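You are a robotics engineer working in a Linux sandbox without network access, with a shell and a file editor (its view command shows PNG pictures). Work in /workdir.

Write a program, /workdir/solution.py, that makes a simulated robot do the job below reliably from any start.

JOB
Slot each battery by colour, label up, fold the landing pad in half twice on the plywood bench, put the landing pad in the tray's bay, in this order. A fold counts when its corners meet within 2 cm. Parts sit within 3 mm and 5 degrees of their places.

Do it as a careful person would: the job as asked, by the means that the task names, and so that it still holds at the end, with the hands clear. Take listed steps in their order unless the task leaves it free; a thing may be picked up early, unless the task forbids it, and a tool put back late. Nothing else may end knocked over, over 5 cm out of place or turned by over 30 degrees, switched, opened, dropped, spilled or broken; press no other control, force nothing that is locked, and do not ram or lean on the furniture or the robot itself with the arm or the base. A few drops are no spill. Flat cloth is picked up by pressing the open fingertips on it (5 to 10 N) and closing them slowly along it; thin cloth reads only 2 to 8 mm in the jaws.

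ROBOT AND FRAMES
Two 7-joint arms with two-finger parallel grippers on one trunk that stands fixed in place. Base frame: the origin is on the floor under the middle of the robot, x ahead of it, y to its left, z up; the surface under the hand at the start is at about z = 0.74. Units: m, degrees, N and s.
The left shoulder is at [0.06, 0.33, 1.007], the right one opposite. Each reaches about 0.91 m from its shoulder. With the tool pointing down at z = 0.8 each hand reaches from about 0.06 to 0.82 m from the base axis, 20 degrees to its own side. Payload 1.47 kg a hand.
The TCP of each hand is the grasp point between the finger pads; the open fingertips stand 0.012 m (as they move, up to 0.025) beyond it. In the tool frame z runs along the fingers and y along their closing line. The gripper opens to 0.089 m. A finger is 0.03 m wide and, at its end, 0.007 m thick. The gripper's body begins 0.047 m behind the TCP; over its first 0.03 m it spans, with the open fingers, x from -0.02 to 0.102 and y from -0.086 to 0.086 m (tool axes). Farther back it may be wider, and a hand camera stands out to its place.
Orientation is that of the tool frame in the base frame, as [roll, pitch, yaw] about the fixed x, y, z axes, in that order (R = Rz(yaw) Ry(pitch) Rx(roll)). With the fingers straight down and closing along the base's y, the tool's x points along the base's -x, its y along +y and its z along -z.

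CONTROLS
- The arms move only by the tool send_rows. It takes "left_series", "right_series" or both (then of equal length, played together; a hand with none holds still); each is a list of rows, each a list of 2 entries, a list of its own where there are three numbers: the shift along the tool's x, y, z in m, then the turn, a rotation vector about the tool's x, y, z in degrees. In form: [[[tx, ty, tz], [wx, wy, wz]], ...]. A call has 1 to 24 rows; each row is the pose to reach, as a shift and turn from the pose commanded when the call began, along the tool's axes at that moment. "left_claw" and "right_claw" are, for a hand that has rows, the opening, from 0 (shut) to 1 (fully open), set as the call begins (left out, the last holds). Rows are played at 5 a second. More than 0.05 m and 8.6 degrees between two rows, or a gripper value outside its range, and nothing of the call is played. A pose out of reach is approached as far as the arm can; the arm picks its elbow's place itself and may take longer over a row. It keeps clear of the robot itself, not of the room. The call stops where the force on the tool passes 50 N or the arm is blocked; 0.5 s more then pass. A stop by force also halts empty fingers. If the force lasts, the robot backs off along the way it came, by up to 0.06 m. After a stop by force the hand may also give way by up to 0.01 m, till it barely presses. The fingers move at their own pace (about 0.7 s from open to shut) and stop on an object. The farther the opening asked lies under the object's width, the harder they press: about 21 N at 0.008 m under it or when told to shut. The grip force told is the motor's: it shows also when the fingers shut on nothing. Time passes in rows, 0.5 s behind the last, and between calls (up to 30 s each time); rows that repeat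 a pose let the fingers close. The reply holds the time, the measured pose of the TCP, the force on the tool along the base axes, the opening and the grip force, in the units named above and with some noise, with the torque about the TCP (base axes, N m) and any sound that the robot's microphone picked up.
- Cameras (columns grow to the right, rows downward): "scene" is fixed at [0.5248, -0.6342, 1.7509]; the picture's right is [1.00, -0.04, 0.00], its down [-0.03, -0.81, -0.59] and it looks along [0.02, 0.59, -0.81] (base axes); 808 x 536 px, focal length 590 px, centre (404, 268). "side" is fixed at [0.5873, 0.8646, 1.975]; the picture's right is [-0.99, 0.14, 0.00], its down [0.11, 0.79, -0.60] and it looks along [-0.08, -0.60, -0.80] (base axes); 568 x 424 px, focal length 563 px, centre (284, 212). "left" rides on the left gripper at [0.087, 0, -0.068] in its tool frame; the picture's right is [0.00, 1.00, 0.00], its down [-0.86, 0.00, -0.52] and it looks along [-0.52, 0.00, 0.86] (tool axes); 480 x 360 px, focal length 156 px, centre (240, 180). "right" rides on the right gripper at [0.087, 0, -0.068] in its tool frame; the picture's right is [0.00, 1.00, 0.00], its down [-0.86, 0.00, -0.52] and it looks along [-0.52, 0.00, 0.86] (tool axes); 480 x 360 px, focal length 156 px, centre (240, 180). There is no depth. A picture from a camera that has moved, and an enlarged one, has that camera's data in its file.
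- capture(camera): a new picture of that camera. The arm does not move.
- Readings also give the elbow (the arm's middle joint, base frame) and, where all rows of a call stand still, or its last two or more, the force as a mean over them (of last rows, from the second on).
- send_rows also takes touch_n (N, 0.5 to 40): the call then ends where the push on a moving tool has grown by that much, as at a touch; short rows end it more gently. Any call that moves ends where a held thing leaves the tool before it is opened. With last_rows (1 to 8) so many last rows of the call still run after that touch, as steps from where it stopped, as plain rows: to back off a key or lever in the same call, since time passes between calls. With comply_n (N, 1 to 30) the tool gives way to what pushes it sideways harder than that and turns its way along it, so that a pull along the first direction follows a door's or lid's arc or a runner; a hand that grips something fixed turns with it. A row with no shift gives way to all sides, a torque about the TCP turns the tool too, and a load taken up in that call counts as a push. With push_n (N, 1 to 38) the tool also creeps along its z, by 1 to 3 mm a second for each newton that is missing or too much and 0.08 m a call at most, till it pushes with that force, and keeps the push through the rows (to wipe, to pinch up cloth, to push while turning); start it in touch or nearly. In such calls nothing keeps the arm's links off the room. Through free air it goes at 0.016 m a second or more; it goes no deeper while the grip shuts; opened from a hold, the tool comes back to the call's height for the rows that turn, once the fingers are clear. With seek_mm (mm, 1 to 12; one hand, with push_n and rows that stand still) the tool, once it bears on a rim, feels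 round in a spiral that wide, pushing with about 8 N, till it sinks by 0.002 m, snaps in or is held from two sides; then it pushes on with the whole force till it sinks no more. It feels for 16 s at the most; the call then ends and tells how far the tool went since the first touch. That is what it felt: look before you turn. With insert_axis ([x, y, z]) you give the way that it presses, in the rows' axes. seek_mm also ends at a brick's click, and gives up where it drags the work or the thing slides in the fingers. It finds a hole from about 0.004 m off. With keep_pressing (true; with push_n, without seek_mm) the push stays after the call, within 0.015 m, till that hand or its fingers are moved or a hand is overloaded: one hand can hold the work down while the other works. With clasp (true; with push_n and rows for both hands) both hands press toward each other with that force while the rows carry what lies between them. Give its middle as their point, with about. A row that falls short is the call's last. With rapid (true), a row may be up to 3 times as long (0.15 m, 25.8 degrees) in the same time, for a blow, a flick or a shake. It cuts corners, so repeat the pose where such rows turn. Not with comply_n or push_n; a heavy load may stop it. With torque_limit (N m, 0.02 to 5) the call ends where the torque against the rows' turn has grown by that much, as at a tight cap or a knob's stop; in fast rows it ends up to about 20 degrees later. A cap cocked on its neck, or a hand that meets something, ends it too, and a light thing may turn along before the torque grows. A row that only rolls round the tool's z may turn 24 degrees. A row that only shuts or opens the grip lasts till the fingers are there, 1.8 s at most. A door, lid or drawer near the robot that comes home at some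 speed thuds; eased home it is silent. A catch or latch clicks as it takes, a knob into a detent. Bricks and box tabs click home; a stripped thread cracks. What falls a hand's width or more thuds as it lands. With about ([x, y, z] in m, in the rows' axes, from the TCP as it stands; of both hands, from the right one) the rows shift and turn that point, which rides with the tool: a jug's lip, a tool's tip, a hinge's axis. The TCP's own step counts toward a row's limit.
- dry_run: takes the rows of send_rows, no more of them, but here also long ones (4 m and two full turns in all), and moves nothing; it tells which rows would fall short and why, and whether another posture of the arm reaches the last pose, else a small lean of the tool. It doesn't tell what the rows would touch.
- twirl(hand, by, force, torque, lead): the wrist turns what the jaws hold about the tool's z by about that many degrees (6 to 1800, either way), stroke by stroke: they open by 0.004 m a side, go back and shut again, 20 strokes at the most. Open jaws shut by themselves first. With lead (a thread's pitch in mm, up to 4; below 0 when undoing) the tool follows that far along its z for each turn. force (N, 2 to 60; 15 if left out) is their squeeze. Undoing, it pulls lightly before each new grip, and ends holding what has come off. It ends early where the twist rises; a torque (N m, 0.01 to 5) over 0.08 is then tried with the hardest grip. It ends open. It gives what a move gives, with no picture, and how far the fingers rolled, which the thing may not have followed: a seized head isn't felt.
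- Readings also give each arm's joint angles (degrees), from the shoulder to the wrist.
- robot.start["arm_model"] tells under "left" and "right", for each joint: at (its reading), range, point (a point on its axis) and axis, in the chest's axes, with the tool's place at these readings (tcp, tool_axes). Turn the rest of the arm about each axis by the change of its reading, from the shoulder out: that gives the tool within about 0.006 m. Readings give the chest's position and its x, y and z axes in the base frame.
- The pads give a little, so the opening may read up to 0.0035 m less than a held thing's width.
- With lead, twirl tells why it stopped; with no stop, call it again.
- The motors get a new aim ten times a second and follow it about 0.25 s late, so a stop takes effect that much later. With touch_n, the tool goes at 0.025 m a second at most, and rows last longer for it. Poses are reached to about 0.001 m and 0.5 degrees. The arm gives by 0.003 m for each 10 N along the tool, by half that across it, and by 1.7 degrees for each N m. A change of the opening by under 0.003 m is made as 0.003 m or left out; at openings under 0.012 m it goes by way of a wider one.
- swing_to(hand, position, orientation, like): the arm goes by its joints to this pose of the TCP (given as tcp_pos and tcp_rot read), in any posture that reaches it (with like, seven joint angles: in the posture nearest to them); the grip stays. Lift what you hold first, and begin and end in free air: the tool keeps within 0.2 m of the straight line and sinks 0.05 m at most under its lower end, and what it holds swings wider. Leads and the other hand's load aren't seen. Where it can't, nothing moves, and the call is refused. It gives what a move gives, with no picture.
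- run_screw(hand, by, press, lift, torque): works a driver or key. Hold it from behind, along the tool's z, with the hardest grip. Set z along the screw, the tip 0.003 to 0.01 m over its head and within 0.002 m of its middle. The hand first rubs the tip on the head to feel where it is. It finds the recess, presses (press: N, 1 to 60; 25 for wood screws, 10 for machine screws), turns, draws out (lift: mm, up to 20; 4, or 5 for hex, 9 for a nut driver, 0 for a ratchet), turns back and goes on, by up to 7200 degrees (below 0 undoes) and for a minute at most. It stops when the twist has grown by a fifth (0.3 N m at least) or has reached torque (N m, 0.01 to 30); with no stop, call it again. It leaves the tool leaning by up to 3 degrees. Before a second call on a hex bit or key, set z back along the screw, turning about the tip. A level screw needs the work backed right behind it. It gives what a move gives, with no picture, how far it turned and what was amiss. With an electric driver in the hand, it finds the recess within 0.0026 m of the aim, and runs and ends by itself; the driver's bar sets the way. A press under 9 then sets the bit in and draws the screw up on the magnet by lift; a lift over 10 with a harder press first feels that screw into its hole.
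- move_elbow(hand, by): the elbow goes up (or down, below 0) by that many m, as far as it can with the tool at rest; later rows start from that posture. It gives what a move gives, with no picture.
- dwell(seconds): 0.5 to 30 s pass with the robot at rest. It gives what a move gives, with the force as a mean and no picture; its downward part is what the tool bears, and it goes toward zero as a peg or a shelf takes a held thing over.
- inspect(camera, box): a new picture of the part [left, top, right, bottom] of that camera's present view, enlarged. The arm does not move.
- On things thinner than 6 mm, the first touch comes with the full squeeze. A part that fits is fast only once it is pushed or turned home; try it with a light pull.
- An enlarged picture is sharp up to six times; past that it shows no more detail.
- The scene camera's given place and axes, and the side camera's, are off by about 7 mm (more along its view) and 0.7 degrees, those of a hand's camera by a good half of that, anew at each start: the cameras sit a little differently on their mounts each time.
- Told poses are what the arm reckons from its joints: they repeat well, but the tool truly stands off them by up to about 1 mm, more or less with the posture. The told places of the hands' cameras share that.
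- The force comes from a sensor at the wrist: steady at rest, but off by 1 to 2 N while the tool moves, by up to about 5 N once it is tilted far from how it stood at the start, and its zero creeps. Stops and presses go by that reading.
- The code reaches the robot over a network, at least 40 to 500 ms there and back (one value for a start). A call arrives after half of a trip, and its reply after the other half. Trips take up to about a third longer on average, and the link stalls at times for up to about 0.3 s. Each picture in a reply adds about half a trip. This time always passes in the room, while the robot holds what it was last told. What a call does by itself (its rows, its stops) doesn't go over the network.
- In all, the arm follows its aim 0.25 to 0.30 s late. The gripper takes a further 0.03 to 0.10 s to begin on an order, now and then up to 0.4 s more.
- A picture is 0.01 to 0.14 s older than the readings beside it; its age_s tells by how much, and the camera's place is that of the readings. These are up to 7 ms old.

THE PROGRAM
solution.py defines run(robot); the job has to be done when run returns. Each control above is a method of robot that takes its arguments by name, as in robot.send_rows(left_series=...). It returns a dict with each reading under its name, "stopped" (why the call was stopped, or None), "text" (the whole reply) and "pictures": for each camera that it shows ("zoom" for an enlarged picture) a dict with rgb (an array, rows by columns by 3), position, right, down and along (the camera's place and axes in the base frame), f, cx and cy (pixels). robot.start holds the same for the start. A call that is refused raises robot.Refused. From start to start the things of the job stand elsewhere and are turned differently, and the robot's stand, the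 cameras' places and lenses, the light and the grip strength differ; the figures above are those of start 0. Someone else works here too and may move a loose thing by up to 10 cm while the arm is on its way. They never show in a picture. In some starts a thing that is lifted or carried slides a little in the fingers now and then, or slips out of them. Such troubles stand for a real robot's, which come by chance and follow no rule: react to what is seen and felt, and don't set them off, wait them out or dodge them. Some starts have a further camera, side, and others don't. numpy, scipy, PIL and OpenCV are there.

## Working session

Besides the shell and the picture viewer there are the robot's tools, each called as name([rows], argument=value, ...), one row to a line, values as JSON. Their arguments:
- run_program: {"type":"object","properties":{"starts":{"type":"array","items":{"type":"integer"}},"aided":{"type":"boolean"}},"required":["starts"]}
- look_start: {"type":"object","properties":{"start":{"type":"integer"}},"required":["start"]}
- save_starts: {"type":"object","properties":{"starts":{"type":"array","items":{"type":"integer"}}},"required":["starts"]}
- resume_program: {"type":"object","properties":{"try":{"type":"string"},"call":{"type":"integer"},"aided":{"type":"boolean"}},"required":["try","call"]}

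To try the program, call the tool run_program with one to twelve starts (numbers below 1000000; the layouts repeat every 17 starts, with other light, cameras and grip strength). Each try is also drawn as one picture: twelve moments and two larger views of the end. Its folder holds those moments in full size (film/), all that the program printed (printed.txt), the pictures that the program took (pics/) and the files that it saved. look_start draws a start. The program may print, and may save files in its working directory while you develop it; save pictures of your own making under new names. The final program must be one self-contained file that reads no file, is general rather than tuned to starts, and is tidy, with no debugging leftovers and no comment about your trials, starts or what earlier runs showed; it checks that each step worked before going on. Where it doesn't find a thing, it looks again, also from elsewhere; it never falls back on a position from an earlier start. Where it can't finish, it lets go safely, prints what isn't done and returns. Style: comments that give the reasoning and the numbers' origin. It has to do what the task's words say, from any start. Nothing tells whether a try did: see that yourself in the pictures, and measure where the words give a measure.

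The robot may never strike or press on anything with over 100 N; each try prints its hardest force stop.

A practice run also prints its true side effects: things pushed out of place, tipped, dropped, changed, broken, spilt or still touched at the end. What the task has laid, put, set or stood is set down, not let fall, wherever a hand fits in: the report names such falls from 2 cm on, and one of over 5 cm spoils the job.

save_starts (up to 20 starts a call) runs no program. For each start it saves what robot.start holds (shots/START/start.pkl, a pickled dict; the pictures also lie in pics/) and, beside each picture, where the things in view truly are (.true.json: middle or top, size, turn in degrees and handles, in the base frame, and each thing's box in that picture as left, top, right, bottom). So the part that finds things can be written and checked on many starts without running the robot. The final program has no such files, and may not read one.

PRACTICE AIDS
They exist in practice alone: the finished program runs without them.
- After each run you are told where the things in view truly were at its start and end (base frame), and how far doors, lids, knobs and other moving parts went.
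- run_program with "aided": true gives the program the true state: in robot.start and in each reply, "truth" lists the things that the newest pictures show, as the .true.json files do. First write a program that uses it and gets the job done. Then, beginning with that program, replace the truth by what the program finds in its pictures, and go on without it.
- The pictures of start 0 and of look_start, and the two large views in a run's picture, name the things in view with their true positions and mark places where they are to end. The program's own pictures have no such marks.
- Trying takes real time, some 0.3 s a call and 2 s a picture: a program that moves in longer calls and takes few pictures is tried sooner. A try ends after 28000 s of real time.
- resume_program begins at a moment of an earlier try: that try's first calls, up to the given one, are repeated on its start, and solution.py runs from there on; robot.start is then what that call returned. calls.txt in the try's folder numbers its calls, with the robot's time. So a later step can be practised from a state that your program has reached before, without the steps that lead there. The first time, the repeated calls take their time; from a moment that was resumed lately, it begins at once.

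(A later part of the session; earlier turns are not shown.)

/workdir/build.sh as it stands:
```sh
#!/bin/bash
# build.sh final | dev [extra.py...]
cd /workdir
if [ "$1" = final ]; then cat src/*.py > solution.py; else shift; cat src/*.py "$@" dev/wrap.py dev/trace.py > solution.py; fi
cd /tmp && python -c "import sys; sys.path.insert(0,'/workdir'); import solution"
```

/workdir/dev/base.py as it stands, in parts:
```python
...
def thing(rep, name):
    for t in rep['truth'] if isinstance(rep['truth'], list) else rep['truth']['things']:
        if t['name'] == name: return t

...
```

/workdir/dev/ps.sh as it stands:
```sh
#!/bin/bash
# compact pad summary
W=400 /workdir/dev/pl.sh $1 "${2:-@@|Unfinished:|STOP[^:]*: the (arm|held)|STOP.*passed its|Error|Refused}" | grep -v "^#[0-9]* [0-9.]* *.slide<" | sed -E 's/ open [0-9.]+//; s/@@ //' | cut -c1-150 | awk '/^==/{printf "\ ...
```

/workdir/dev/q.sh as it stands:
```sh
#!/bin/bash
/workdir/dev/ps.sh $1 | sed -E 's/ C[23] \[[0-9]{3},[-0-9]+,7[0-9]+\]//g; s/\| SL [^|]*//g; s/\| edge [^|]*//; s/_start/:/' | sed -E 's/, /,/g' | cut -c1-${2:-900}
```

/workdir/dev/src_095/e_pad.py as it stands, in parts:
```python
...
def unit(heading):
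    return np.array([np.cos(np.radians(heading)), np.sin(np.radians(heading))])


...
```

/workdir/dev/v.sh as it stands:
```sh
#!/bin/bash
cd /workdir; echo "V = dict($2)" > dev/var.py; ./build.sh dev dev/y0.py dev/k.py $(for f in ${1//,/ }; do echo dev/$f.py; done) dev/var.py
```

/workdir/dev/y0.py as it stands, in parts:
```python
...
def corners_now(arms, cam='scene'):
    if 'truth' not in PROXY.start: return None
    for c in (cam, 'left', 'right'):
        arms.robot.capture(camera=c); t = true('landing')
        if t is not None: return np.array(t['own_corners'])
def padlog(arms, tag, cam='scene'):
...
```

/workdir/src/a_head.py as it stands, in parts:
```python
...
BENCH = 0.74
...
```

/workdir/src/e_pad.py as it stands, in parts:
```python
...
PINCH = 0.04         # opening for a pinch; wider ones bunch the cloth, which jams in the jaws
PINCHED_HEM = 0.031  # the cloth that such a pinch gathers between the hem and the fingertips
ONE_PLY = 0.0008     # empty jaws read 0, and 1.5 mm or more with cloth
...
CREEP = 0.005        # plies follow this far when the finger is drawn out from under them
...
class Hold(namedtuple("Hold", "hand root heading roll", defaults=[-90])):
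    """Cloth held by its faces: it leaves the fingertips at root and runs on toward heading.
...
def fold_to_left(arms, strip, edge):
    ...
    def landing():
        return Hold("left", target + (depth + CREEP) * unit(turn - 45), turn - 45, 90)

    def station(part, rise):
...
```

run_program(starts=[10,11,12,13,14,15,16], aided=true)

```text
start 10: the program ran to its end; ended at 628 s after 347 calls; force stops 0; side effects: none; picture: runs/096_start10/film.png
truly, at the start (base frame, m): green flight pack middle [0.656, -0.137, 0.756], turned -112.0 degrees; pink flight pack middle [0.53, -0.078, 0.756], turned -102.0 degrees; white flight pack middle [0.553, -0.178, 0.756], turned -111.0 degrees; blue flight pack middle [0.66, -0.048, 0.756], turned -76.0 degrees; landing pad middle [0.682, 0.2, 0.741], its own corners [[0.487, 0.322, 0.741], [0.566, 0.004, 0.741], [0.885, 0.089, 0.741], [0.733, 0.237, 0.741]], 89% lying open; plywood bench top [0.625, -0.275, 0.74], turned -90.0 degrees; tray's bay top [0.714, -0.4, 0.744], turned -90.0 degrees; grey field tray middle [0.67, -0.4, 0.758], turned -90.0 degrees
truly, at the end (base frame, m): green flight pack middle [0.538, -0.29, 0.772], turned -90.0 degrees; pink flight pack middle [0.538, -0.364, 0.772], turned -90.0 degrees; white flight pack middle [0.537, -0.438, 0.772], turned -90.0 degrees; blue flight pack middle [0.538, -0.512, 0.772], turned -90.0 degrees; landing pad middle [0.714, -0.398, 0.747], its own corners [[0.634, -0.317, 0.746], [0.638, -0.316, 0.747], [0.638, -0.317, 0.749], [0.633, -0.316, 0.745]], 26% lying open; plywood bench top [0.625, -0.275, 0.74], turned -90.0 degrees; tray's bay top [0.714, -0.4, 0.744], turned -90.0 degrees; grey field tray middle [0.67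, -0.4, 0.758], turned -90.0 degrees; white lead middle [0.6, 0.585, 0.742]; white plug middle [0.698, 0.545, 0.746], turned -90.0 degrees; yellow lead middle [0.6, 0.73, 0.742]

start 11: the program ran to its end; ended at 523 s after 315 calls; force stops 0; side effects: none; picture: runs/096_start11/film.png
truly, at the start (base frame, m): green flight pack middle [0.627, -0.217, 0.756], turned -97.0 degrees; pink flight pack middle [0.531, -0.084, 0.756], turned -88.0 degrees; white flight pack middle [0.552, -0.174, 0.756], turned -82.0 degrees; blue flight pack middle [0.608, -0.072, 0.756], turned -93.0 degrees; landing pad middle [0.626, 0.127, 0.741], its own corners [[0.451, 0.276, 0.741], [0.483, -0.05, 0.741], [0.811, -0.012, 0.741], [0.682, 0.156, 0.741]], 88% lying open; plywood bench top [0.625, -0.325, 0.74], turned -90.0 degrees; tray's bay top [0.714, -0.45, 0.744], turned -90.0 degrees
truly, at the end (base frame, m): green flight pack middle [0.538, -0.34, 0.772], turned -90.0 degrees; pink flight pack middle [0.538, -0.414, 0.772], turned -90.0 degrees; white flight pack middle [0.538, -0.488, 0.772], turned -90.0 degrees; blue flight pack middle [0.537, -0.562, 0.772], turned -90.0 degrees; landing pad middle [0.717, -0.449, 0.747], its own corners [[0.632, -0.369, 0.745], [0.633, -0.367, 0.746], [0.631, -0.377, 0.75], [0.645, -0.37, 0.745]], 27% lying open; plywood bench top [0.625, -0.325, 0.74], turned -90.0 degrees; tray's bay top [0.714, -0.45, 0.744], turned -90.0 degrees; grey field tray middle [0.67, -0.45, 0.758], turned -90.0 degrees; white lead middle [0.6, 0.535, 0.742]; yellow lead middle [0.6, 0.68, 0.742]; white plug middle [0.698, 0.495, 0.746], turned -90.0 degrees; white plug middle [0.698, 0.575, 0.746], turned -90.0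 degrees

start 12: the program ran to its end; ended at 577 s after 357 calls; force stops 0; side effects: none; picture: runs/096_start12/film.png
truly, at the start (base frame, m): green flight pack middle [0.714, -0.038, 0.756], turned -89.0 degrees; pink flight pack middle [0.573, 0.136, 0.756], turned -71.0 degrees; white flight pack middle [0.603, -0.04, 0.756], turned -76.0 degrees; blue flight pack middle [0.674, 0.098, 0.756], turned -98.0 degrees; landing pad middle [0.735, 0.343, 0.741], its own corners [[0.577, 0.51, 0.741], [0.575, 0.183, 0.741], [0.905, 0.186, 0.741], [0.793, 0.367, 0.741]], 88% lying open; plywood bench top [0.675, -0.125, 0.74], turned -90.0 degrees; tray's bay top [0.764, -0.25, 0.744], turned -90.0 degrees; grey field tray middle [0.72, -0.25, 0.758], turned -90.0 degrees
truly, at the end (base frame, m): green flight pack middle [0.588, -0.14, 0.772], turned -90.0 degrees; pink flight pack middle [0.588, -0.213, 0.772], turned -90.0 degrees; white flight pack middle [0.587, -0.288, 0.772], turned -90.0 degrees; blue flight pack middle [0.588, -0.361, 0.772], turned -90.0 degrees; landing pad middle [0.766, -0.248, 0.748], its own corners [[0.68, -0.174, 0.749], [0.685, -0.168, 0.749], [0.685, -0.175, 0.751], [0.685, -0.17, 0.745]], 26% lying open; plywood bench top [0.675, -0.125, 0.74], turned -90.0 degrees; tray's bay top [0.764, -0.25, 0.744], turned -90.0 degrees; grey field tray middle [0.72, -0.25, 0.758], turned -90.0 degrees

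start 13: the program ran to its end; ended at 555 s after 317 calls; force stops 0; side effects: none; picture: runs/096_start13/film.png
truly, at the start (base frame, m): green flight pack middle [0.672, -0.087, 0.756], turned -95.0 degrees; pink flight pack middle [0.522, 0.023, 0.756], turned -79.0 degrees; white flight pack middle [0.521, -0.073, 0.756], turned -81.0 degrees; blue flight pack middle [0.639, 0.076, 0.756], turned -69.0 degrees; landing pad middle [0.696, 0.274, 0.741], its own corners [[0.552, 0.453, 0.741], [0.522, 0.127, 0.741], [0.851, 0.102, 0.741], [0.756, 0.292, 0.741]], 88% lying open; plywood bench top [0.625, -0.175, 0.74], turned -90.0 degrees; tray's bay top [0.714, -0.3, 0.744], turned -90.0 degrees; grey field tray middle [0.67, -0.3, 0.758], turned -90.0 degrees
truly, at the end (base frame, m): green flight pack middle [0.537, -0.189, 0.772], turned -90.0 degrees; pink flight pack middle [0.537, -0.263, 0.772], turned -90.0 degrees; white flight pack middle [0.537, -0.338, 0.772], turned -90.0 degrees; blue flight pack middle [0.537, -0.412, 0.772], turned -90.0 degrees; landing pad middle [0.718, -0.297, 0.748], its own corners [[0.636, -0.217, 0.745], [0.636, -0.219, 0.748], [0.635, -0.225, 0.749], [0.642, -0.215, 0.745]], 26% lying open; plywood bench top [0.625, -0.175, 0.74], turned -90.0 degrees; tray's bay top [0.714, -0.3, 0.744], turned -90.0 degrees; grey field tray middle [0.67, -0.3, 0.758], turned -90.0 degrees; white lead middle [0.6, 0.685, 0.742]

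start 14: the program ran to its end; ended at 464 s after 285 calls; force stops 0; side effects: none; picture: runs/096_start14/film.png
truly, at the start (base frame, m): green flight pack middle [0.667, -0.139, 0.756], turned -65.0 degrees; pink flight pack middle [0.577, -0.002, 0.756], turned -84.0 degrees; white flight pack middle [0.567, -0.124, 0.756], turned -118.0 degrees; blue flight pack middle [0.652, -0.018, 0.756], turned -95.0 degrees; landing pad middle [0.6, 0.225, 0.741], its own corners [[0.468, 0.414, 0.741], [0.416, 0.091, 0.741], [0.743, 0.043, 0.741], [0.661, 0.239, 0.741]], 88% lying open; plywood bench top [0.625, -0.275, 0.74], turned -90.0 degrees; tray's bay top [0.714, -0.4, 0.744], turned -90.0 degrees; grey field tray middle [0.67, -0.4, 0.758], turned -90.0 degrees
truly, at the end (base frame, m): green flight pack middle [0.537, -0.289, 0.772], turned -90.0 degrees; pink flight pack middle [0.538, -0.363, 0.772], turned -90.0 degrees; white flight pack middle [0.538, -0.438, 0.772], turned -90.0 degrees; blue flight pack middle [0.537, -0.512, 0.772], turned -90.0 degrees; landing pad middle [0.712, -0.405, 0.747], its own corners [[0.636, -0.323, 0.745], [0.636, -0.322, 0.747], [0.636, -0.327, 0.749], [0.637, -0.322, 0.745]], 26% lying open; plywood bench top [0.625, -0.275, 0.74], turned -90.0 degrees; tray's bay top [0.714, -0.4, 0.744], turned -90.0 degrees; grey field tray middle [0.67, -0.4, 0.758], turned -90.0 degrees; white lead middle [0.6, 0.585, 0.742]; white plug middle [0.698, 0.545, 0.746], turned -90.0 degrees; yellow lead middle [0.6, 0.73, 0.742]

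start 15: the program ran to its end; ended at 419 s after 279 calls; force stops 0; side effects: none; picture: runs/096_start15/film.png
truly, at the start (base frame, m): green flight pack middle [0.665, -0.072, 0.756], turned -89.0 degrees; pink flight pack middle [0.526, -0.024, 0.756], turned -81.0 degrees; white flight pack middle [0.575, -0.107, 0.756], turned -106.0 degrees; blue flight pack middle [0.635, 0.04, 0.756], turned -105.0 degrees; landing pad middle [0.697, 0.306, 0.741], its own corners [[0.537, 0.472, 0.741], [0.536, 0.145, 0.741], [0.866, 0.149, 0.741], [0.755, 0.33, 0.741]], 88% lying open; plywood bench top [0.625, -0.225, 0.74], turned -90.0 degrees; tray's bay top [0.714, -0.35, 0.744], turned -90.0 degrees; grey field tray middle [0.67, -0.35, 0.758], turned -90.0 degrees
truly, at the end (base frame, m): green flight pack middle [0.538, -0.239, 0.772], turned -90.0 degrees; pink flight pack middle [0.538, -0.313, 0.772], turned -90.0 degrees; white flight pack middle [0.537, -0.387, 0.772], turned -90.0 degrees; blue flight pack middle [0.538, -0.461, 0.772], turned -90.0 degrees; landing pad middle [0.712, -0.355, 0.747], its own corners [[0.635, -0.272, 0.745], [0.636, -0.272, 0.747], [0.636, -0.275, 0.749], [0.638, -0.272, 0.745]], 26% lying open; plywood bench top [0.625, -0.225, 0.74], turned -90.0 degrees; tray's bay top [0.714, -0.35, 0.744], turned -90.0 degrees; grey field tray middle [0.67, -0.35, 0.758], turned -90.0 degrees; white lead middle [0.6, 0.635, 0.742]; white plug middle [0.698, 0.595, 0.746], turned -90.0 degrees

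start 16: the program ran to its end; ended at 578 s after 312 calls; force stops 0; side effects: none; picture: runs/096_start16/film.png
truly, at the start (base frame, m): green flight pack middle [0.624, -0.235, 0.756], turned -59.0 degrees; pink flight pack middle [0.532, -0.066, 0.756], turned -104.0 degrees; white flight pack middle [0.52, -0.178, 0.756], turned -109.0 degrees; blue flight pack middle [0.669, -0.097, 0.756], turned -101.0 degrees; landing pad middle [0.601, 0.171, 0.741], its own corners [[0.435, 0.331, 0.741], [0.447, 0.003, 0.741], [0.777, 0.021, 0.741], [0.658, 0.197, 0.741]], 88% lying open; plywood bench top [0.625, -0.325, 0.74], turned -90.0 degrees; tray's bay top [0.714, -0.45, 0.744], turned -90.0 degrees; grey field tray middle [0.67, -0.45, 0.758], turned -90.0 degrees
truly, at the end (base frame, m): green flight pack middle [0.538, -0.34, 0.772], turned -90.0 degrees; pink flight pack middle [0.537, -0.414, 0.772], turned -90.0 degrees; white flight pack middle [0.537, -0.487, 0.772], turned -90.0 degrees; blue flight pack middle [0.537, -0.562, 0.772], turned -90.0 degrees; landing pad middle [0.715, -0.449, 0.748], its own corners [[0.631, -0.371, 0.745], [0.633, -0.371, 0.748], [0.632, -0.377, 0.749], [0.636, -0.371, 0.745]], 26% lying open; plywood bench top [0.625, -0.325, 0.74], turned -90.0 degrees; tray's bay top [0.714, -0.45, 0.744], turned -90.0 degrees; grey field tray middle [0.67, -0.45, 0.758], turned -90.0 degrees; white lead middle [0.6, 0.535, 0.742]; yellow lead middle [0.6, 0.68, 0.742]; white plug middle [0.698, 0.495, 0.746], turned -90.0 degrees; white plug middle [0.698, 0.575, 0.746], turned -90.0 degrees
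```

```bash
cd /workdir; dev/q.sh 096 | sed -E 's/#[0-9]+ [0-9.]+ +\[([a-z_]+)[^|]*held thing[^|]*/SLIP(\1) /g' | cut -c1-900; cat runs/096_*/printed.txt
```

```text
096:10 | d 9 [[12,-3]] sw 1.1  [[11,-1]] | w 4.4 | drape 7 len 331 turn -31 err [3,-3] [6,0] [[11,-1]] | F1 R [2,0,2] L [5,4,0] | d 23  sw 2.0  [[25,-3],[25,-1]] | w 9.2 | F2 C0 [-1,2,1] C1 [7,6,1] C2 [6,6,3] MAX 9 top 25 | d 21  sw 3.3  [[23,-1],[25,8],[28,4],[20,-1]] | BAY C0 [1,-1,1] C1 [5,0,2] C2 [5,-1,4] MAX 6 top 27 
096:11 | SLIP(carry_and_insert) | d 12 [[14,-4]] sw 1.7  [[13,0]] | w 2.7 | drape 7 len 331 turn -30 err [2,-3] [2,0] [[13,-1]] | F1 R [1,0,1] L [-6,0,0] | d 20  sw 2.1  [[22,0],[22,2]] | w 9.2 | F2 C0 [-10,0,0] C1 [-7,6,2] C2 [-10,2,4] MAX 11 top 34 | d 16  sw 2.7  [[19,-4],[23,3],[23,-3],[5,4]] | BAY C0 [-13,1,0] C1 [-12,3,1] C2 [-14,-7,5] MAX 16 top 29 
096:12 | d 15 [[14,-6]] sw 1.8  [[15,-2]] | w 2.4 | drape 7 len 331 turn -30 err [-1,-4] [1,1] [[15,-3]] | F1 R [0,-2,0] L [3,-7,12] | d 21  sw 2.1  [[24,-1],[22,1]] | w 8.8 | F2 C0 [-5,-4,6] C1 [3,7,6] C2 [1,2,7] MAX 13 top 32 | d 19  sw 3.2  [[20,-6],[24,8],[22,4],[16,1]] | BAY C0 [-5,-4,4] C1 [0,2,4] C2 [0,-5,6] MAX 8 top 35 
096:13 | SLIP(carry_and_insert) | d 14 [[15,-6]] sw 1.6  [[14,1]] | w 2.3 | drape 7 len 334 turn -29 err [-2,0] [3,-2] [[14,0]] | F1 R [1,-1,1] L [-2,3,0] | d 19  sw 2.0  [[22,1],[20,1]] | w 5.9 | F2 C0 [-7,0,0] C1 [-6,3,2] C2 [-7,-2,4] MAX 8 top 29 | d 15  sw 2.9  [[18,5],[20,8],[18,4],[12,10]] | BAY C0 [-6,-2,0] C1 [-6,-4,3] C2 [-7,-10,4] MAX 13 top 33 
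096:14 | d 11 [[11,-4]] sw 1.7  [[12,1]] | w 2.1 | drape 7 len 330 turn -31 err [-1,-2] [2,2] [[12,0]] | F1 R [0,1,1] L [3,4,0] | d 19  sw 2.1  [[23,3],[22,1]] | w 3.6 | F2 C0 [-1,3,0] C1 [-1,8,2] C2 [0,6,3] MAX 8 top 26 | d 22  sw 3.2  [[20,0],[23,4],[23,2],[14,-2]] | BAY C0 [-1,-1,0] C1 [-1,0,2] C2 [-1,-5,4] MAX 6 top 28 
096:15 | d 13 [[13,-4]] sw 1.6  [[13,0]] | w 4.8 | drape 7 len 330 turn -31 err [2,-3] [3,0] [[13,0]] | F1 R [3,1,2] L [3,2,0] | d 22  sw 2.0  [[24,-1],[25,0]] | w 9.6 | F2 C0 [-1,1,1] C1 [0,4,2] C2 [1,3,3] MAX 4 top 26 | d 22  sw 3.2  [[23,0],[25,4],[26,3],[15,-1]] | BAY C0 [-3,0,0] C1 [-2,0,2] C2 [-2,-3,4] MAX 5 top 26 
096:16 | d 10 [[13,-3]] sw 1.7  [[12,0]] | w 4.4 | drape 7 len 329 turn -30 err [0,-4] [5,1] [[12,2]] | F1 R [2,0,2] L [-2,1,0] | d 24  sw 2.0  [[26,0],[26,2]] | w 9.2 | F2 C0 [-6,1,0] C1 [-4,7,2] C2 [-6,4,4] MAX 8 top 26 | d 21  sw 3.1  [[22,-5],[22,2],[25,-2],[14,-1]] | BAY C0 [-5,0,0] C1 [-3,0,3] C2 [-4,-6,4] MAX 8 top 29 
```

```bash
cd /workdir && ./build.sh final && cp solution.py dev/fallback2.py && sed -n '/^# -* the packs/,$p' solution.py | sed -n '1,40p;95,215p'; python - <<'E'
import ast,builtins
t=ast.parse(open('/workdir/solution.py').read())
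names=[n.id for n in ast.walk(t) if isinstance(n,ast.Name) and isinstance(n.ctx,ast.Load)]+[n.attr for n in ast.walk(t) if isinstance(n,ast.Attribute)]
for n in ast.walk(t):
    if isinstance(n,(ast.FunctionDef,ast.ClassDef)) and n.name not in names: print('unused',n.name)
for n in t.body:
    if isinstance(n,ast.Assign):
        for x in ast.walk(n.targets[0]):
            if isinstance(x,ast.Name) and x.id not in names: print('unused',x.id)
stores={n.id for n in ast.walk(t) if isinstance(n,ast.Name) and isinstance(n.ctx,ast.Store)}|{n.name for n in ast.walk(t) if isinstance(n,(ast.FunctionDef,ast.ClassDef))}|{a.arg for a in ast.walk(t) if isinstance(a,ast.arg)}|{a.asname or a.name for n in ast.walk(t) if isinstance(n,(ast.Import,ast.ImportFrom)) for a in n.names}
print({n.id for n in ast.walk(t) if isinstance(n,ast.Name)}-stores-set(dir(builtins)))
E
```

```text
# ---------------------------------------------------------------- the packs

Tray = namedtuple("Tray", "pose chromas")
Grip = namedtuple("Grip", "hand pose width")

HOVER = BENCH + 0.11             # the fingertips clear a slotted pack by 4 cm
GRIP_BELOW_TOP = 0.016           # a slotted pack stands 19 mm out of the foam
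CARRY_FLOOR = TRAY_RIM + 0.007   # a carried pack's underside: low, so that a slip does no harm
LANE_X = -0.075                  # in the tray's frame: bare bench between the tray and the robot
TRIES = 28                       # a pack needs one, and up to three more for each slip or shift
# Places of the right camera, 0.3 m over the packs, that between them see all the bench aslant.
SURVEY = [(0.42, -0.03), (0.42, 0.17), (0.42, -0.3), (0.6, 0.05), (0.58, 0.22), (0.62, -0.25),
          (0.3, 0.0)]


def find_tray(arms):
    """Find the colour strips, and calibrate the right camera on them."""
    for xy in ((0.56, -0.25), (0.52, -0.45), (0.52, -0.05)):
        arms.swing("right", hand_pose(xy, 1.02, -180))
        hits = STRIPS.search(arms.look("right"), np.array(xy), 0.35, [FOAM], range(-42, 43, 3),
                             cell=0.002)
        if not hits:
            continue
        # Three sides and three heights tell the camera's shift from its turn.
        stations = [camera_at(point_on(hits[0], *offset), yaw) for offset, yaw in (
            ((0, -0.06, 0.27), -270), ((0.02, 0, 0.19), -180), ((0.03, 0.15, 0.15), -90),
            ((0, 0.06, 0.27), -90))]
        pose = calibrate(arms, "right", STRIPS, hits[0], stations, (0.04, 0.16))
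        if pose is not None:
            view = arms.look("right")
            return Tray(pose, [chroma(view.colour(pose, (-0.005, 0.005), (y - 0.02, y + 0.02)))
                               for y in SLOT_Y])
    raise Unfinished("I can't find the tray")


def survey(arms, tray, wanted, near=None):
    """Look from place after place till the wanted packs are seen: {slot: label pose}."""
    first = [] if near is None else [near[:2] + (-0.08, 0.12), near[:2] + (0.05, 0.15)]
    found = {}
    for x, y in first + SURVEY:
        raise Unfinished("a pack lies out of reach")
    return max(grips, key=lambda item: (min(finger_room(item[1], tray, others), 0.001), -item[0]))


def look_closely(arms, tray, slot, label):
    """The label's exact pose, seen from the right hand hovering over it; None if it is gone."""
    yaw = -90 + wrapped(label[3] - 90, 180)
    station = hand_pose(middle_of(label), HOVER + label[2] - BENCH - PACK[2], yaw)
    if overreach("right", station) > 0:
        station = within_reach("right", hand_pose(station, station[2] + 0.03, -90))
    arms.travel("right", station, HOVER, opening=0.048)
    view = arms.look("right", label, 0.06)
    for pack in packs_in(view, label, 0.04, tray.chromas, (BENCH, POCKET_FLOOR, FOAM)):
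        if pack.slot == slot:
            pose, support, _ = LABEL.fit(view, pack.label, (0, 1, 2, 3, 4))
            # On the bench its height and pitch are known, which sharpens the rest.
            if abs(pose[2] - BENCH - PACK[2]) < 0.003:
                pose, support, _ = LABEL.fit(view, np.r_[pose[:2], BENCH + PACK[2], pose[3], 0])
            return pose if support >= 10 else None
    return None


def take(arms, grip):
    """Lower the open fingers round a pack and shut them. True if they hold its width."""
    hand, above = grip.hand, at_height(grip.pose, grip.pose[2] + 0.03)
    arms.travel(hand, above, max(HOVER, above[2]), opening=grip.width + 0.014)
    if not arms.move(hand, grip.pose, grip.pose, touch_n=4):
        arms.set_opening(hand, 0)
        if abs(arms.width(hand) - grip.width) < 0.004:
            return True
    let_go(arms, hand, grip.width)
    return False


def let_go(arms, hand, width):
    arms.set_opening(hand, width + 0.011)
    arms.move(hand, at_height(arms.aims[hand], max(HOVER, arms.aims[hand][2] + 0.03)))


def set_down(arms, grip):
    """Lower the held pack till the bench takes it, and let go."""
    if arms.width(grip.hand) > 0.02:
        arms.move(grip.hand, at_height(arms.aims[grip.hand], BENCH + 0.035), step=0.005, touch_n=3)
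    let_go(arms, grip.hand, grip.width)


def bring_nearer(arms, tray, grip, label):
    """Move a pack that is awkward to take onto the lane. Returns where it should be now."""
    spot = point_on(tray.pose, LANE_X - 0.02, TRAY_Y[1])
    if grip.hand == "left":
        spot[1] = max(spot[1], -0.15)   # the left arm reaches no farther across
        arms.park("right")
    if take(arms, grip):
        # Its underside goes 8 mm over the top of a slotted pack.
        underside = label[2] - PACK[2]
        high = at_height(grip.pose, grip.pose[2] - underside + POCKET_FLOOR + PACK[2] + 0.008)
        there = high + np.r_[spot[:2] - middle_of(label)[:2], np.zeros(4)]
        arms.move(grip.hand, high, np.r_[there[0], high[1:]], there, step=0.03)
        label = label + np.r_[arms.pose(grip.hand)[:2] - grip.pose[:2], np.zeros(3)]
        label[2] = BENCH + PACK[2]
        set_down(arms, grip)
    if grip.hand == "left":
        arms.park("left")
    return label


def find_tumbled(arms, near, known):
    """Look at a place from all round, for a pack that has fallen and doesn't lie label up."""
    views, spot = [], np.r_[near[:2], FOAM]
    for yaw in range(0, -360, -45):
        # From here the camera looks 47 degrees aslant, and so sees the sides of things too.
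        station = hand_pose(spot[:2] - 0.09 * unit(yaw), HOVER + 0.01, yaw)
        arms.travel("right", within_reach("right", station), HOVER, opening=FULL_OPENING)
        views.append(arms.look("right", spot, 0.08))
    return tumbled_label(views, print_place(views, spot, 0.11, known))


def turn_label_up(arms, tray, label):
    """Take a tumbled pack by its ends, and set it down on the lane with the hand leaned.

    That rolls it round the jaws' closing line. The camera has to be on the label's side, so that
    it goes up; a lean of 58 degrees leaves the gripper's body 4 cm over the bench, and from 32
    degrees a pack falls flat by itself. Returns where the pack should be now.
    """
    along, _, normal = axes_of(label)
    middle = point_on(label, -LABEL_OFFSET, 0, -PACK[2] / 2)
    level = np.cross(along, (0, 0, 1))
    level *= np.copysign(1 / np.linalg.norm(level), level @ normal)
    down = np.cross(along, level)
    down *= -np.sign(down[2])
    rotation = Rotation.from_matrix(np.array([level, np.cross(down, level), down]).T)
    pose = pose_from(middle, rotation, -165)
    if outside(middle[None], tray.pose, TRAY_X, TRAY_Y) < 0:
        pose[2] = max(pose[2], TRAY_RIM + 0.004)
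    pose[:3] -= tips_at(PACK[0]) * down
    # Slotted packs are 12 mm apart, and a finger is 7 mm thick.
    above = pose - np.r_[0.035 * down, np.zeros(3)]
    arms.travel("right", above, HOVER, opening=PACK[0] + 0.007)
    arms.move("right", pose, pose, touch_n=4)
    arms.set_opening("right", 0)
    if abs(arms.width("right") - PACK[0]) > 0.004:
        let_go(arms, "right", PACK[0] - 0.004)
        return label[:5]
    spot = point_on(tray.pose, LANE_X - 0.04, np.clip(middle[1] - tray.pose[1], *TRAY_Y))
    lean = min(np.degrees(np.arctan2(normal @ level, -normal @ down)), 58)
    end = hand_pose(spot, BENCH + 0.045, -180, leaning(lean, 0))
    end[:3] -= attitude(end).apply([0, 0, tips_at(PACK[0])])
    high = BENCH + 0.095
    arms.move("right", at_height(pose, high), hand_pose(spot, high, pose[3]),
              hand_pose(spot, high - 0.02, -180), end, step=0.03)
    spot[:2] = arms.pose("right")[:2]
    if arms.width("right") > 0.02:
        arms.move("right", at_height(end, end[2] - 0.04), step=0.005, touch_n=3)
    let_go(arms, "right", PACK[0])
    return np.r_[spot[:2], BENCH + PACK[2], 90, 0]


def find_again(arms, tray, slot, labels):
    """Look for a pack that isn't where it was last seen, and set it right if it has tumbled."""
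    labels.update(survey(arms, tray, [slot], labels[slot]))
    if look_closely(arms, tray, slot, labels[slot]) is None:
unused run
unused __init__
unused __init__
unused __init__
unused __init__
{'trouble'}
```

run_program(starts=[200,201,202,203,204,205,206,207,208,209,210,211])

```text
start 200: the program ran to its end; ended at 508 s after 273 calls; force stops 0; side effects: none; picture: runs/097_start200/film.png
truly, at the start (base frame, m): green flight pack middle [0.672, -0.087, 0.756], turned -95.0 degrees; pink flight pack middle [0.522, 0.023, 0.756], turned -79.0 degrees; white flight pack middle [0.521, -0.073, 0.756], turned -81.0 degrees; blue flight pack middle [0.639, 0.076, 0.756], turned -69.0 degrees; landing pad middle [0.696, 0.274, 0.741], its own corners [[0.552, 0.453, 0.741], [0.522, 0.127, 0.741], [0.851, 0.102, 0.741], [0.756, 0.292, 0.741]], 88% lying open; plywood bench top [0.625, -0.175, 0.74], turned -90.0 degrees; tray's bay top [0.714, -0.3, 0.744], turned -90.0 degrees; grey field tray middle [0.67, -0.3, 0.758], turned -90.0 degrees
truly, at the end (base frame, m): green flight pack middle [0.538, -0.189, 0.772], turned -90.0 degrees; pink flight pack middle [0.537, -0.264, 0.772], turned -90.0 degrees; white flight pack middle [0.538, -0.338, 0.772], turned -90.0 degrees; blue flight pack middle [0.537, -0.412, 0.772], turned -90.0 degrees; landing pad middle [0.711, -0.303, 0.748], its own corners [[0.635, -0.22, 0.745], [0.633, -0.222, 0.747], [0.633, -0.226, 0.749], [0.64, -0.217, 0.745]], 26% lying open; plywood bench top [0.625, -0.175, 0.74], turned -90.0 degrees; tray's bay top [0.714, -0.3, 0.744], turned -90.0 degrees; grey field tray middle [0.67, -0.3, 0.758], turned -90.0 degrees; white lead middle [0.6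, 0.685, 0.742]

start 201: the program ran to its end; ended at 442 s after 291 calls; force stops 0; side effects: none; picture: runs/097_start201/film.png
truly, at the start (base frame, m): green flight pack middle [0.667, -0.139, 0.756], turned -65.0 degrees; pink flight pack middle [0.577, -0.002, 0.756], turned -84.0 degrees; white flight pack middle [0.567, -0.124, 0.756], turned -118.0 degrees; blue flight pack middle [0.652, -0.018, 0.756], turned -95.0 degrees; landing pad middle [0.6, 0.225, 0.741], its own corners [[0.468, 0.414, 0.741], [0.416, 0.091, 0.741], [0.743, 0.043, 0.741], [0.661, 0.239, 0.741]], 88% lying open; plywood bench top [0.625, -0.275, 0.74], turned -90.0 degrees; tray's bay top [0.714, -0.4, 0.744], turned -90.0 degrees; grey field tray middle [0.67, -0.4, 0.758], turned -90.0 degrees
truly, at the end (base frame, m): green flight pack middle [0.537, -0.29, 0.772], turned -89.0 degrees; pink flight pack middle [0.538, -0.364, 0.772], turned -90.0 degrees; white flight pack middle [0.537, -0.438, 0.772], turned -90.0 degrees; blue flight pack middle [0.538, -0.512, 0.772], turned -90.0 degrees; landing pad middle [0.713, -0.4, 0.748], its own corners [[0.633, -0.321, 0.745], [0.632, -0.318, 0.746], [0.631, -0.324, 0.749], [0.636, -0.319, 0.745]], 27% lying open; plywood bench top [0.625, -0.275, 0.74], turned -90.0 degrees; tray's bay top [0.714, -0.4, 0.744], turned -90.0 degrees; grey field tray middle [0.67, -0.4, 0.758], turned -90.0 degrees; white lead middle [0.6, 0.585, 0.742]; white plug middle [0.698, 0.545, 0.746], turned -90.0 degrees

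start 202: the program ran to its end; ended at 523 s after 283 calls; force stops 0; side effects: none; picture: runs/097_start202/film.png
truly, at the start (base frame, m): green flight pack middle [0.665, -0.072, 0.756], turned -89.0 degrees; pink flight pack middle [0.526, -0.024, 0.756], turned -81.0 degrees; white flight pack middle [0.575, -0.107, 0.756], turned -106.0 degrees; blue flight pack middle [0.635, 0.04, 0.756], turned -105.0 degrees; landing pad middle [0.697, 0.306, 0.741], its own corners [[0.537, 0.472, 0.741], [0.536, 0.145, 0.741], [0.866, 0.149, 0.741], [0.755, 0.33, 0.741]], 88% lying open; plywood bench top [0.625, -0.225, 0.74], turned -90.0 degrees; tray's bay top [0.714, -0.35, 0.744], turned -90.0 degrees; grey field tray middle [0.67, -0.35, 0.758], turned -90.0 degrees
truly, at the end (base frame, m): green flight pack middle [0.538, -0.24, 0.772], turned -90.0 degrees; pink flight pack middle [0.538, -0.314, 0.772], turned -90.0 degrees; white flight pack middle [0.537, -0.387, 0.772], turned -91.0 degrees; blue flight pack middle [0.537, -0.462, 0.772], turned -90.0 degrees; landing pad middle [0.718, -0.35, 0.748], its own corners [[0.637, -0.271, 0.745], [0.636, -0.271, 0.748], [0.633, -0.28, 0.748], [0.644, -0.266, 0.745]], 27% lying open; plywood bench top [0.625, -0.225, 0.74], turned -90.0 degrees; tray's bay top [0.714, -0.35, 0.744], turned -90.0 degrees; grey field tray middle [0.67, -0.35, 0.758], turned -90.0 degrees; white lead middle [0.6, 0.635, 0.742]; white plug middle [0.698, 0.595, 0.746], turned -90.0 degrees

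start 203: the program ran to its end; ended at 492 s after 336 calls; force stops 0; side effects: none; picture: runs/097_start203/film.png
truly, at the start (base frame, m): green flight pack middle [0.624, -0.235, 0.756], turned -59.0 degrees; pink flight pack middle [0.532, -0.066, 0.756], turned -104.0 degrees; white flight pack middle [0.52, -0.178, 0.756], turned -109.0 degrees; blue flight pack middle [0.669, -0.097, 0.756], turned -101.0 degrees; landing pad middle [0.601, 0.171, 0.741], its own corners [[0.435, 0.331, 0.741], [0.447, 0.003, 0.741], [0.777, 0.021, 0.741], [0.658, 0.197, 0.741]], 88% lying open; plywood bench top [0.625, -0.325, 0.74], turned -90.0 degrees; tray's bay top [0.714, -0.45, 0.744], turned -90.0 degrees; grey field tray middle [0.67, -0.45, 0.758], turned -90.0 degrees
truly, at the end (base frame, m): green flight pack middle [0.538, -0.339, 0.772], turned -89.0 degrees; pink flight pack middle [0.537, -0.414, 0.772], turned -90.0 degrees; white flight pack middle [0.538, -0.487, 0.772], turned -90.0 degrees; blue flight pack middle [0.537, -0.561, 0.772], turned -89.0 degrees; landing pad middle [0.719, -0.445, 0.748], its own corners [[0.634, -0.365, 0.745], [0.638, -0.371, 0.747], [0.638, -0.373, 0.748], [0.637, -0.366, 0.745]], 26% lying open; plywood bench top [0.625, -0.325, 0.74], turned -90.0 degrees; tray's bay top [0.714, -0.45, 0.744], turned -90.0 degrees; grey field tray middle [0.67, -0.45, 0.758], turned -90.0 degrees; white lead middle [0.6, 0.535, 0.742]; yellow lead middle [0.6, 0.68, 0.742]; white plug middle [0.698, 0.495, 0.746], turned -90.0 degrees; white plug middle [0.698, 0.575, 0.746], turned -90.0 degrees

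start 204: the program ran to its end; ended at 602 s after 313 calls; force stops 0; side effects: none; picture: runs/097_start204/film.png
truly, at the start (base frame, m): green flight pack middle [0.62, -0.113, 0.756], turned -98.0 degrees; pink flight pack middle [0.568, -0.027, 0.756], turned -95.0 degrees; white flight pack middle [0.541, -0.11, 0.756], turned -74.0 degrees; blue flight pack middle [0.662, 0.009, 0.756], turned -113.0 degrees; landing pad middle [0.728, 0.26, 0.741], its own corners [[0.603, 0.454, 0.741], [0.539, 0.133, 0.741], [0.864, 0.073, 0.741], [0.789, 0.272, 0.741]], 88% lying open; plywood bench top [0.625, -0.225, 0.74], turned -90.0 degrees; tray's bay top [0.714, -0.35, 0.744], turned -90.0 degrees; grey field tray middle [0.67, -0.35, 0.758], turned -90.0 degrees
truly, at the end (base frame, m): green flight pack middle [0.537, -0.24, 0.772], turned -90.0 degrees; pink flight pack middle [0.537, -0.314, 0.772], turned -90.0 degrees; white flight pack middle [0.537, -0.388, 0.772], turned -90.0 degrees; blue flight pack middle [0.538, -0.462, 0.772], turned -90.0 degrees; landing pad middle [0.717, -0.355, 0.748], its own corners [[0.639, -0.272, 0.745], [0.635, -0.271, 0.746], [0.633, -0.28, 0.749], [0.646, -0.273, 0.745]], 26% lying open; plywood bench top [0.625, -0.225, 0.74], turned -90.0 degrees; tray's bay top [0.714, -0.35, 0.744], turned -90.0 degrees; grey field tray middle [0.67, -0.35, 0.758], turned -90.0 degrees; white lead middle [0.6, 0.635, 0.742]; white plug middle [0.698, 0.595, 0.746], turned -90.0 degrees

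start 205: the program ran to its end; ended at 422 s after 263 calls; force stops 0; side effects: none; picture: runs/097_start205/film.png
truly, at the start (base frame, m): green flight pack middle [0.621, -0.187, 0.756], turned -103.0 degrees; pink flight pack middle [0.532, -0.118, 0.756], turned -58.0 degrees; white flight pack middle [0.527, -0.215, 0.756], turned -88.0 degrees; blue flight pack middle [0.633, -0.062, 0.756], turned -109.0 degrees; landing pad middle [0.607, 0.151, 0.741], its own corners [[0.469, 0.335, 0.741], [0.428, 0.01, 0.741], [0.757, -0.026, 0.741], [0.668, 0.167, 0.741]], 88% lying open; plywood bench top [0.625, -0.325, 0.74], turned -90.0 degrees; tray's bay top [0.714, -0.45, 0.744], turned -90.0 degrees; grey field tray middle [0.67, -0.45, 0.758], turned -90.0 degrees
truly, at the end (base frame, m): green flight pack middle [0.537, -0.34, 0.772], turned -90.0 degrees; pink flight pack middle [0.537, -0.414, 0.772], turned -90.0 degrees; white flight pack middle [0.537, -0.488, 0.772], turned -90.0 degrees; blue flight pack middle [0.536, -0.562, 0.772], turned -90.0 degrees; landing pad middle [0.716, -0.455, 0.747], its own corners [[0.636, -0.37, 0.745], [0.634, -0.37, 0.746], [0.634, -0.379, 0.749], [0.65, -0.371, 0.745]], 27% lying open; plywood bench top [0.625, -0.325, 0.74], turned -90.0 degrees; tray's bay top [0.714, -0.45, 0.744], turned -90.0 degrees; grey field tray middle [0.67, -0.45, 0.758], turned -90.0 degrees; white lead middle [0.6, 0.535, 0.742]; yellow lead middle [0.6, 0.68, 0.742]; white plug middle [0.698, 0.495, 0.746], turned -90.0 degrees; white plug middle [0.698, 0.575, 0.746], turned -90.0 degrees

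start 206: the program ran to its end; ended at 516 s after 308 calls; force stops 0; side effects: none; picture: runs/097_start206/film.png
truly, at the start (base frame, m): green flight pack middle [0.625, -0.108, 0.756], turned -74.0 degrees; pink flight pack middle [0.543, 0.014, 0.756], turned -91.0 degrees; white flight pack middle [0.549, -0.097, 0.756], turned -73.0 degrees; blue flight pack middle [0.615, 0.042, 0.756], turned -106.0 degrees; landing pad middle [0.62, 0.303, 0.741], its own corners [[0.458, 0.467, 0.741], [0.461, 0.14, 0.741], [0.791, 0.148, 0.741], [0.677, 0.327, 0.741]], 88% lying open; plywood bench top [0.625, -0.225, 0.74], turned -90.0 degrees; tray's bay top [0.714, -0.35, 0.744], turned -90.0 degrees; grey field tray middle [0.67, -0.35, 0.758], turned -90.0 degrees
truly, at the end (base frame, m): green flight pack middle [0.538, -0.239, 0.772], turned -90.0 degrees; pink flight pack middle [0.538, -0.313, 0.772], turned -90.0 degrees; white flight pack middle [0.538, -0.387, 0.772], turned -90.0 degrees; blue flight pack middle [0.538, -0.462, 0.772], turned -90.0 degrees; landing pad middle [0.719, -0.347, 0.748], its own corners [[0.637, -0.269, 0.745], [0.639, -0.269, 0.747], [0.64, -0.273, 0.749], [0.638, -0.268, 0.745]], 27% lying open; plywood bench top [0.625, -0.225, 0.74], turned -90.0 degrees; tray's bay top [0.714, -0.35, 0.744], turned -90.0 degrees; grey field tray middle [0.67, -0.35, 0.758], turned -90.0 degrees; white lead middle [0.6, 0.635, 0.742]; white plug middle [0.698, 0.595, 0.746], turned -90.0 degrees

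start 207: the program ran to its end; ended at 756 s after 368 calls; force stops 0; side effects: none; picture: runs/097_start207/film.png
truly, at the start (base frame, m): green flight pack middle [0.614, -0.195, 0.756], turned -85.0 degrees; pink flight pack middle [0.533, -0.056, 0.757], turned -74.0 degrees; white flight pack middle [0.551, -0.185, 0.756], turned -79.0 degrees; blue flight pack middle [0.621, -0.062, 0.756], turned -89.0 degrees; landing pad middle [0.607, 0.132, 0.741], its own corners [[0.43, 0.278, 0.741], [0.464, -0.048, 0.741], [0.796, -0.003, 0.741], [0.66, 0.16, 0.741]], 89% lying open; plywood bench top [0.625, -0.325, 0.74], turned -90.0 degrees; tray's bay top [0.714, -0.45, 0.744], turned -90.0 degrees; grey field tray middle [0.67, -0.45, 0.758], turned -90.0 degrees
truly, at the end (base frame, m): green flight pack middle [0.537, -0.34, 0.772], turned -90.0 degrees; pink flight pack middle [0.537, -0.414, 0.772], turned -90.0 degrees; white flight pack middle [0.538, -0.487, 0.772], turned -90.0 degrees; blue flight pack middle [0.536, -0.562, 0.772], turned -90.0 degrees; landing pad middle [0.719, -0.447, 0.748], its own corners [[0.638, -0.365, 0.745], [0.642, -0.368, 0.749], [0.637, -0.372, 0.749], [0.645, -0.364, 0.745]], 26% lying open; plywood bench top [0.625, -0.325, 0.74], turned -90.0 degrees; tray's bay top [0.714, -0.45, 0.744], turned -90.0 degrees; grey field tray middle [0.67, -0.45, 0.758], turned -90.0 degrees; white lead middle [0.6, 0.535, 0.742]; white plug middle [0.698, 0.495, 0.746], turned -90.0 degrees

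start 208: the program ran to its end; ended at 554 s after 380 calls; force stops 0; side effects: none; picture: runs/097_start208/film.png
truly, at the start (base frame, m): green flight pack middle [0.646, -0.225, 0.756], turned -112.0 degrees; pink flight pack middle [0.568, -0.121, 0.756], turned -112.0 degrees; white flight pack middle [0.572, -0.218, 0.756], turned -120.0 degrees; blue flight pack middle [0.651, -0.054, 0.756], turned -75.0 degrees; landing pad middle [0.671, 0.148, 0.741], its own corners [[0.517, 0.318, 0.741], [0.507, -0.009, 0.741], [0.837, -0.014, 0.741], [0.73, 0.169, 0.741]], 88% lying open; plywood bench top [0.625, -0.325, 0.74], turned -90.0 degrees; tray's bay top [0.714, -0.45, 0.744], turned -90.0 degrees; grey field tray middle [0.67, -0.45, 0.758], turned -90.0 degrees
truly, at the end (base frame, m): green flight pack middle [0.537, -0.34, 0.772], turned -90.0 degrees; pink flight pack middle [0.537, -0.414, 0.772], turned -90.0 degrees; white flight pack middle [0.538, -0.488, 0.772], turned -90.0 degrees; blue flight pack middle [0.537, -0.562, 0.772], turned -90.0 degrees; landing pad middle [0.715, -0.451, 0.748], its own corners [[0.636, -0.367, 0.745], [0.638, -0.367, 0.746], [0.637, -0.371, 0.749], [0.642, -0.368, 0.745]], 26% lying open; plywood bench top [0.625, -0.325, 0.74], turned -90.0 degrees; tray's bay top [0.714, -0.45, 0.744], turned -90.0 degrees; grey field tray middle [0.67, -0.45, 0.758], turned -90.0 degrees; white lead middle [0.6, 0.535, 0.742]; yellow lead middle [0.6, 0.68, 0.742]; white plug middle [0.698, 0.495, 0.746], turned -90.0 degrees; white plug middle [0.698, 0.575, 0.746], turned -90.0 degrees

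start 209: the program ran to its end; ended at 585 s after 337 calls; force stops 0; side effects: none; picture: runs/097_start209/film.png
truly, at the start (base frame, m): green flight pack middle [0.632, -0.166, 0.756], turned -82.0 degrees; pink flight pack middle [0.542, -0.04, 0.756], turned -106.0 degrees; white flight pack middle [0.557, -0.144, 0.756], turned -87.0 degrees; blue flight pack middle [0.64, -0.029, 0.756], turned -72.0 degrees; landing pad middle [0.617, 0.171, 0.741], its own corners [[0.452, 0.332, 0.741], [0.462, 0.005, 0.741], [0.792, 0.02, 0.741], [0.674, 0.196, 0.741]], 89% lying open; plywood bench top [0.625, -0.275, 0.74], turned -90.0 degrees; tray's bay top [0.714, -0.4, 0.744], turned -90.0 degrees; grey field tray middle [0.67, -0.4, 0.758], turned -90.0 degrees
truly, at the end (base frame, m): green flight pack middle [0.537, -0.289, 0.772], turned -90.0 degrees; pink flight pack middle [0.537, -0.363, 0.772], turned -90.0 degrees; white flight pack middle [0.538, -0.438, 0.772], turned -90.0 degrees; blue flight pack middle [0.538, -0.512, 0.772], turned -90.0 degrees; landing pad middle [0.714, -0.397, 0.748], its own corners [[0.634, -0.317, 0.745], [0.64, -0.316, 0.747], [0.636, -0.319, 0.751], [0.639, -0.313, 0.745]], 26% lying open; plywood bench top [0.625, -0.275, 0.74], turned -90.0 degrees; tray's bay top [0.714, -0.4, 0.744], turned -90.0 degrees; grey field tray middle [0.67, -0.4, 0.758], turned -90.0 degrees; white lead middle [0.6, 0.585, 0.742]; yellow lead middle [0.6, 0.73, 0.742]

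start 210: the program ran to its end; ended at 536 s after 371 calls; force stops 0; side effects: none; picture: runs/097_start210/film.png
truly, at the start (base frame, m): green flight pack middle [0.635, -0.203, 0.756], turned -100.0 degrees; pink flight pack middle [0.571, -0.061, 0.756], turned -113.0 degrees; white flight pack middle [0.563, -0.204, 0.756], turned -72.0 degrees; blue flight pack middle [0.666, -0.069, 0.756], turned -88.0 degrees; landing pad middle [0.719, 0.181, 0.741], its own corners [[0.604, 0.38, 0.741], [0.525, 0.063, 0.741], [0.847, -0.012, 0.741], [0.782, 0.19, 0.741]], 89% lying open; plywood bench top [0.625, -0.325, 0.74], turned -90.0 degrees; tray's bay top [0.714, -0.45, 0.744], turned -90.0 degrees; grey field tray middle [0.67, -0.45, 0.758], turned -90.0 degrees
truly, at the end (base frame, m): green flight pack middle [0.538, -0.34, 0.772], turned -90.0 degrees; pink flight pack middle [0.537, -0.414, 0.772], turned -90.0 degrees; white flight pack middle [0.538, -0.488, 0.772], turned -90.0 degrees; blue flight pack middle [0.537, -0.562, 0.772], turned -90.0 degrees; landing pad middle [0.719, -0.448, 0.748], its own corners [[0.634, -0.37, 0.745], [0.639, -0.372, 0.747], [0.638, -0.374, 0.751], [0.638, -0.37, 0.745]], 27% lying open; plywood bench top [0.625, -0.325, 0.74], turned -90.0 degrees; tray's bay top [0.714, -0.45, 0.744], turned -90.0 degrees; grey field tray middle [0.67, -0.45, 0.758], turned -90.0 degrees; white lead middle [0.6, 0.535, 0.742]

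start 211: the program ran to its end; ended at 542 s after 342 calls; force stops 0; side effects: none; picture: runs/097_start211/film.png
truly, at the start (base frame, m): green flight pack middle [0.653, -0.112, 0.756], turned -77.0 degrees; pink flight pack middle [0.518, 0.018, 0.756], turned -97.0 degrees; white flight pack middle [0.562, -0.12, 0.756], turned -77.0 degrees; blue flight pack middle [0.631, 0.012, 0.756], turned -71.0 degrees; landing pad middle [0.699, 0.296, 0.741], its own corners [[0.526, 0.448, 0.741], [0.553, 0.122, 0.741], [0.881, 0.154, 0.741], [0.755, 0.324, 0.741]], 88% lying open; plywood bench top [0.625, -0.225, 0.74], turned -90.0 degrees; tray's bay top [0.714, -0.35, 0.744], turned -90.0 degrees; grey field tray middle [0.67, -0.35, 0.758], turned -90.0 degrees
truly, at the end (base frame, m): green flight pack middle [0.537, -0.239, 0.772], turned -90.0 degrees; pink flight pack middle [0.538, -0.313, 0.772], turned -90.0 degrees; white flight pack middle [0.538, -0.387, 0.772], turned -90.0 degrees; blue flight pack middle [0.537, -0.461, 0.772], turned -90.0 degrees; landing pad middle [0.716, -0.354, 0.747], its own corners [[0.637, -0.268, 0.745], [0.634, -0.268, 0.746], [0.635, -0.281, 0.749], [0.65, -0.266, 0.745]], 27% lying open; plywood bench top [0.625, -0.225, 0.74], turned -90.0 degrees; tray's bay top [0.714, -0.35, 0.744], turned -90.0 degrees; grey field tray middle [0.67, -0.35, 0.758], turned -90.0 degrees; white lead middle [0.6, 0.635, 0.742]; white plug middle [0.698, 0.595, 0.746], turned -90.0 degrees
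```

```bash
cd /workdir && python - <<'E'
p='src/e_pad.py'; s=open(p).read()
def sub(s, old, new):
    assert s.count(old) == 1, (s.count(old), old)
    return s.replace(old, new)
s=sub(s,"PINCHED_HEM = 0.031  # the cloth that such a pinch gathers between the hem and the fingertips","PINCHED_HEM = 0.036  # the cloth that such a pinch gathers between the hem and the fingertips")
s=sub(s,"""        return Hold("left", target + (depth + CREEP) * unit(turn - 45), turn - 45, 90)
""","""        # The target is the outer one of the two corners below, so aim a little inside it.
        root = target + depth * unit(turn - 45) + 0.004 * x - 0.002 * y
        return Hold("left", root, turn - 45, 90)
""")
open(p,'w').write(s)
E
cat >> dev/y0.py <<'E'
_pat = pat
def pat(arms, hand, xy, yaw, floor=BENCH):
    if floor > BENCH: padlog(arms, 'B0')
    elif hand == 'left' and np.linalg.norm(np.diff(corners_now(arms)[2:], axis=0)) < 0.1: padlog(arms, 'F2a')
    _pat(arms, hand, xy, yaw, floor)
_tc = take_corners
def take_corners(arms, hand, pad, *a, **k):
    r = _tc(arms, hand, pad, *a, **k); return r
_sc2 = scoop_up
def scoop_up(arms, hold, jut, short):
    if not short: padlog(arms, 'pre', hold.hand)
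    return _sc2(arms, hold, jut, short)
E
cat > dev/r.sh <<'E'
#!/bin/bash
/workdir/dev/q.sh $1 4000 | sed -E 's/#[0-9]+ [0-9.]+ +\[([a-z_]+)[^|]*held thing[^|]*/SLIP(\1) /g; s/ top [0-9]+//g; s/  +/ /g' | cut -c1-${2:-1000}; cat /workdir/runs/$1_*/printed.txt
E
chmod +x dev/r.sh; dev/v.sh none ""
```

```text
(no output)
```

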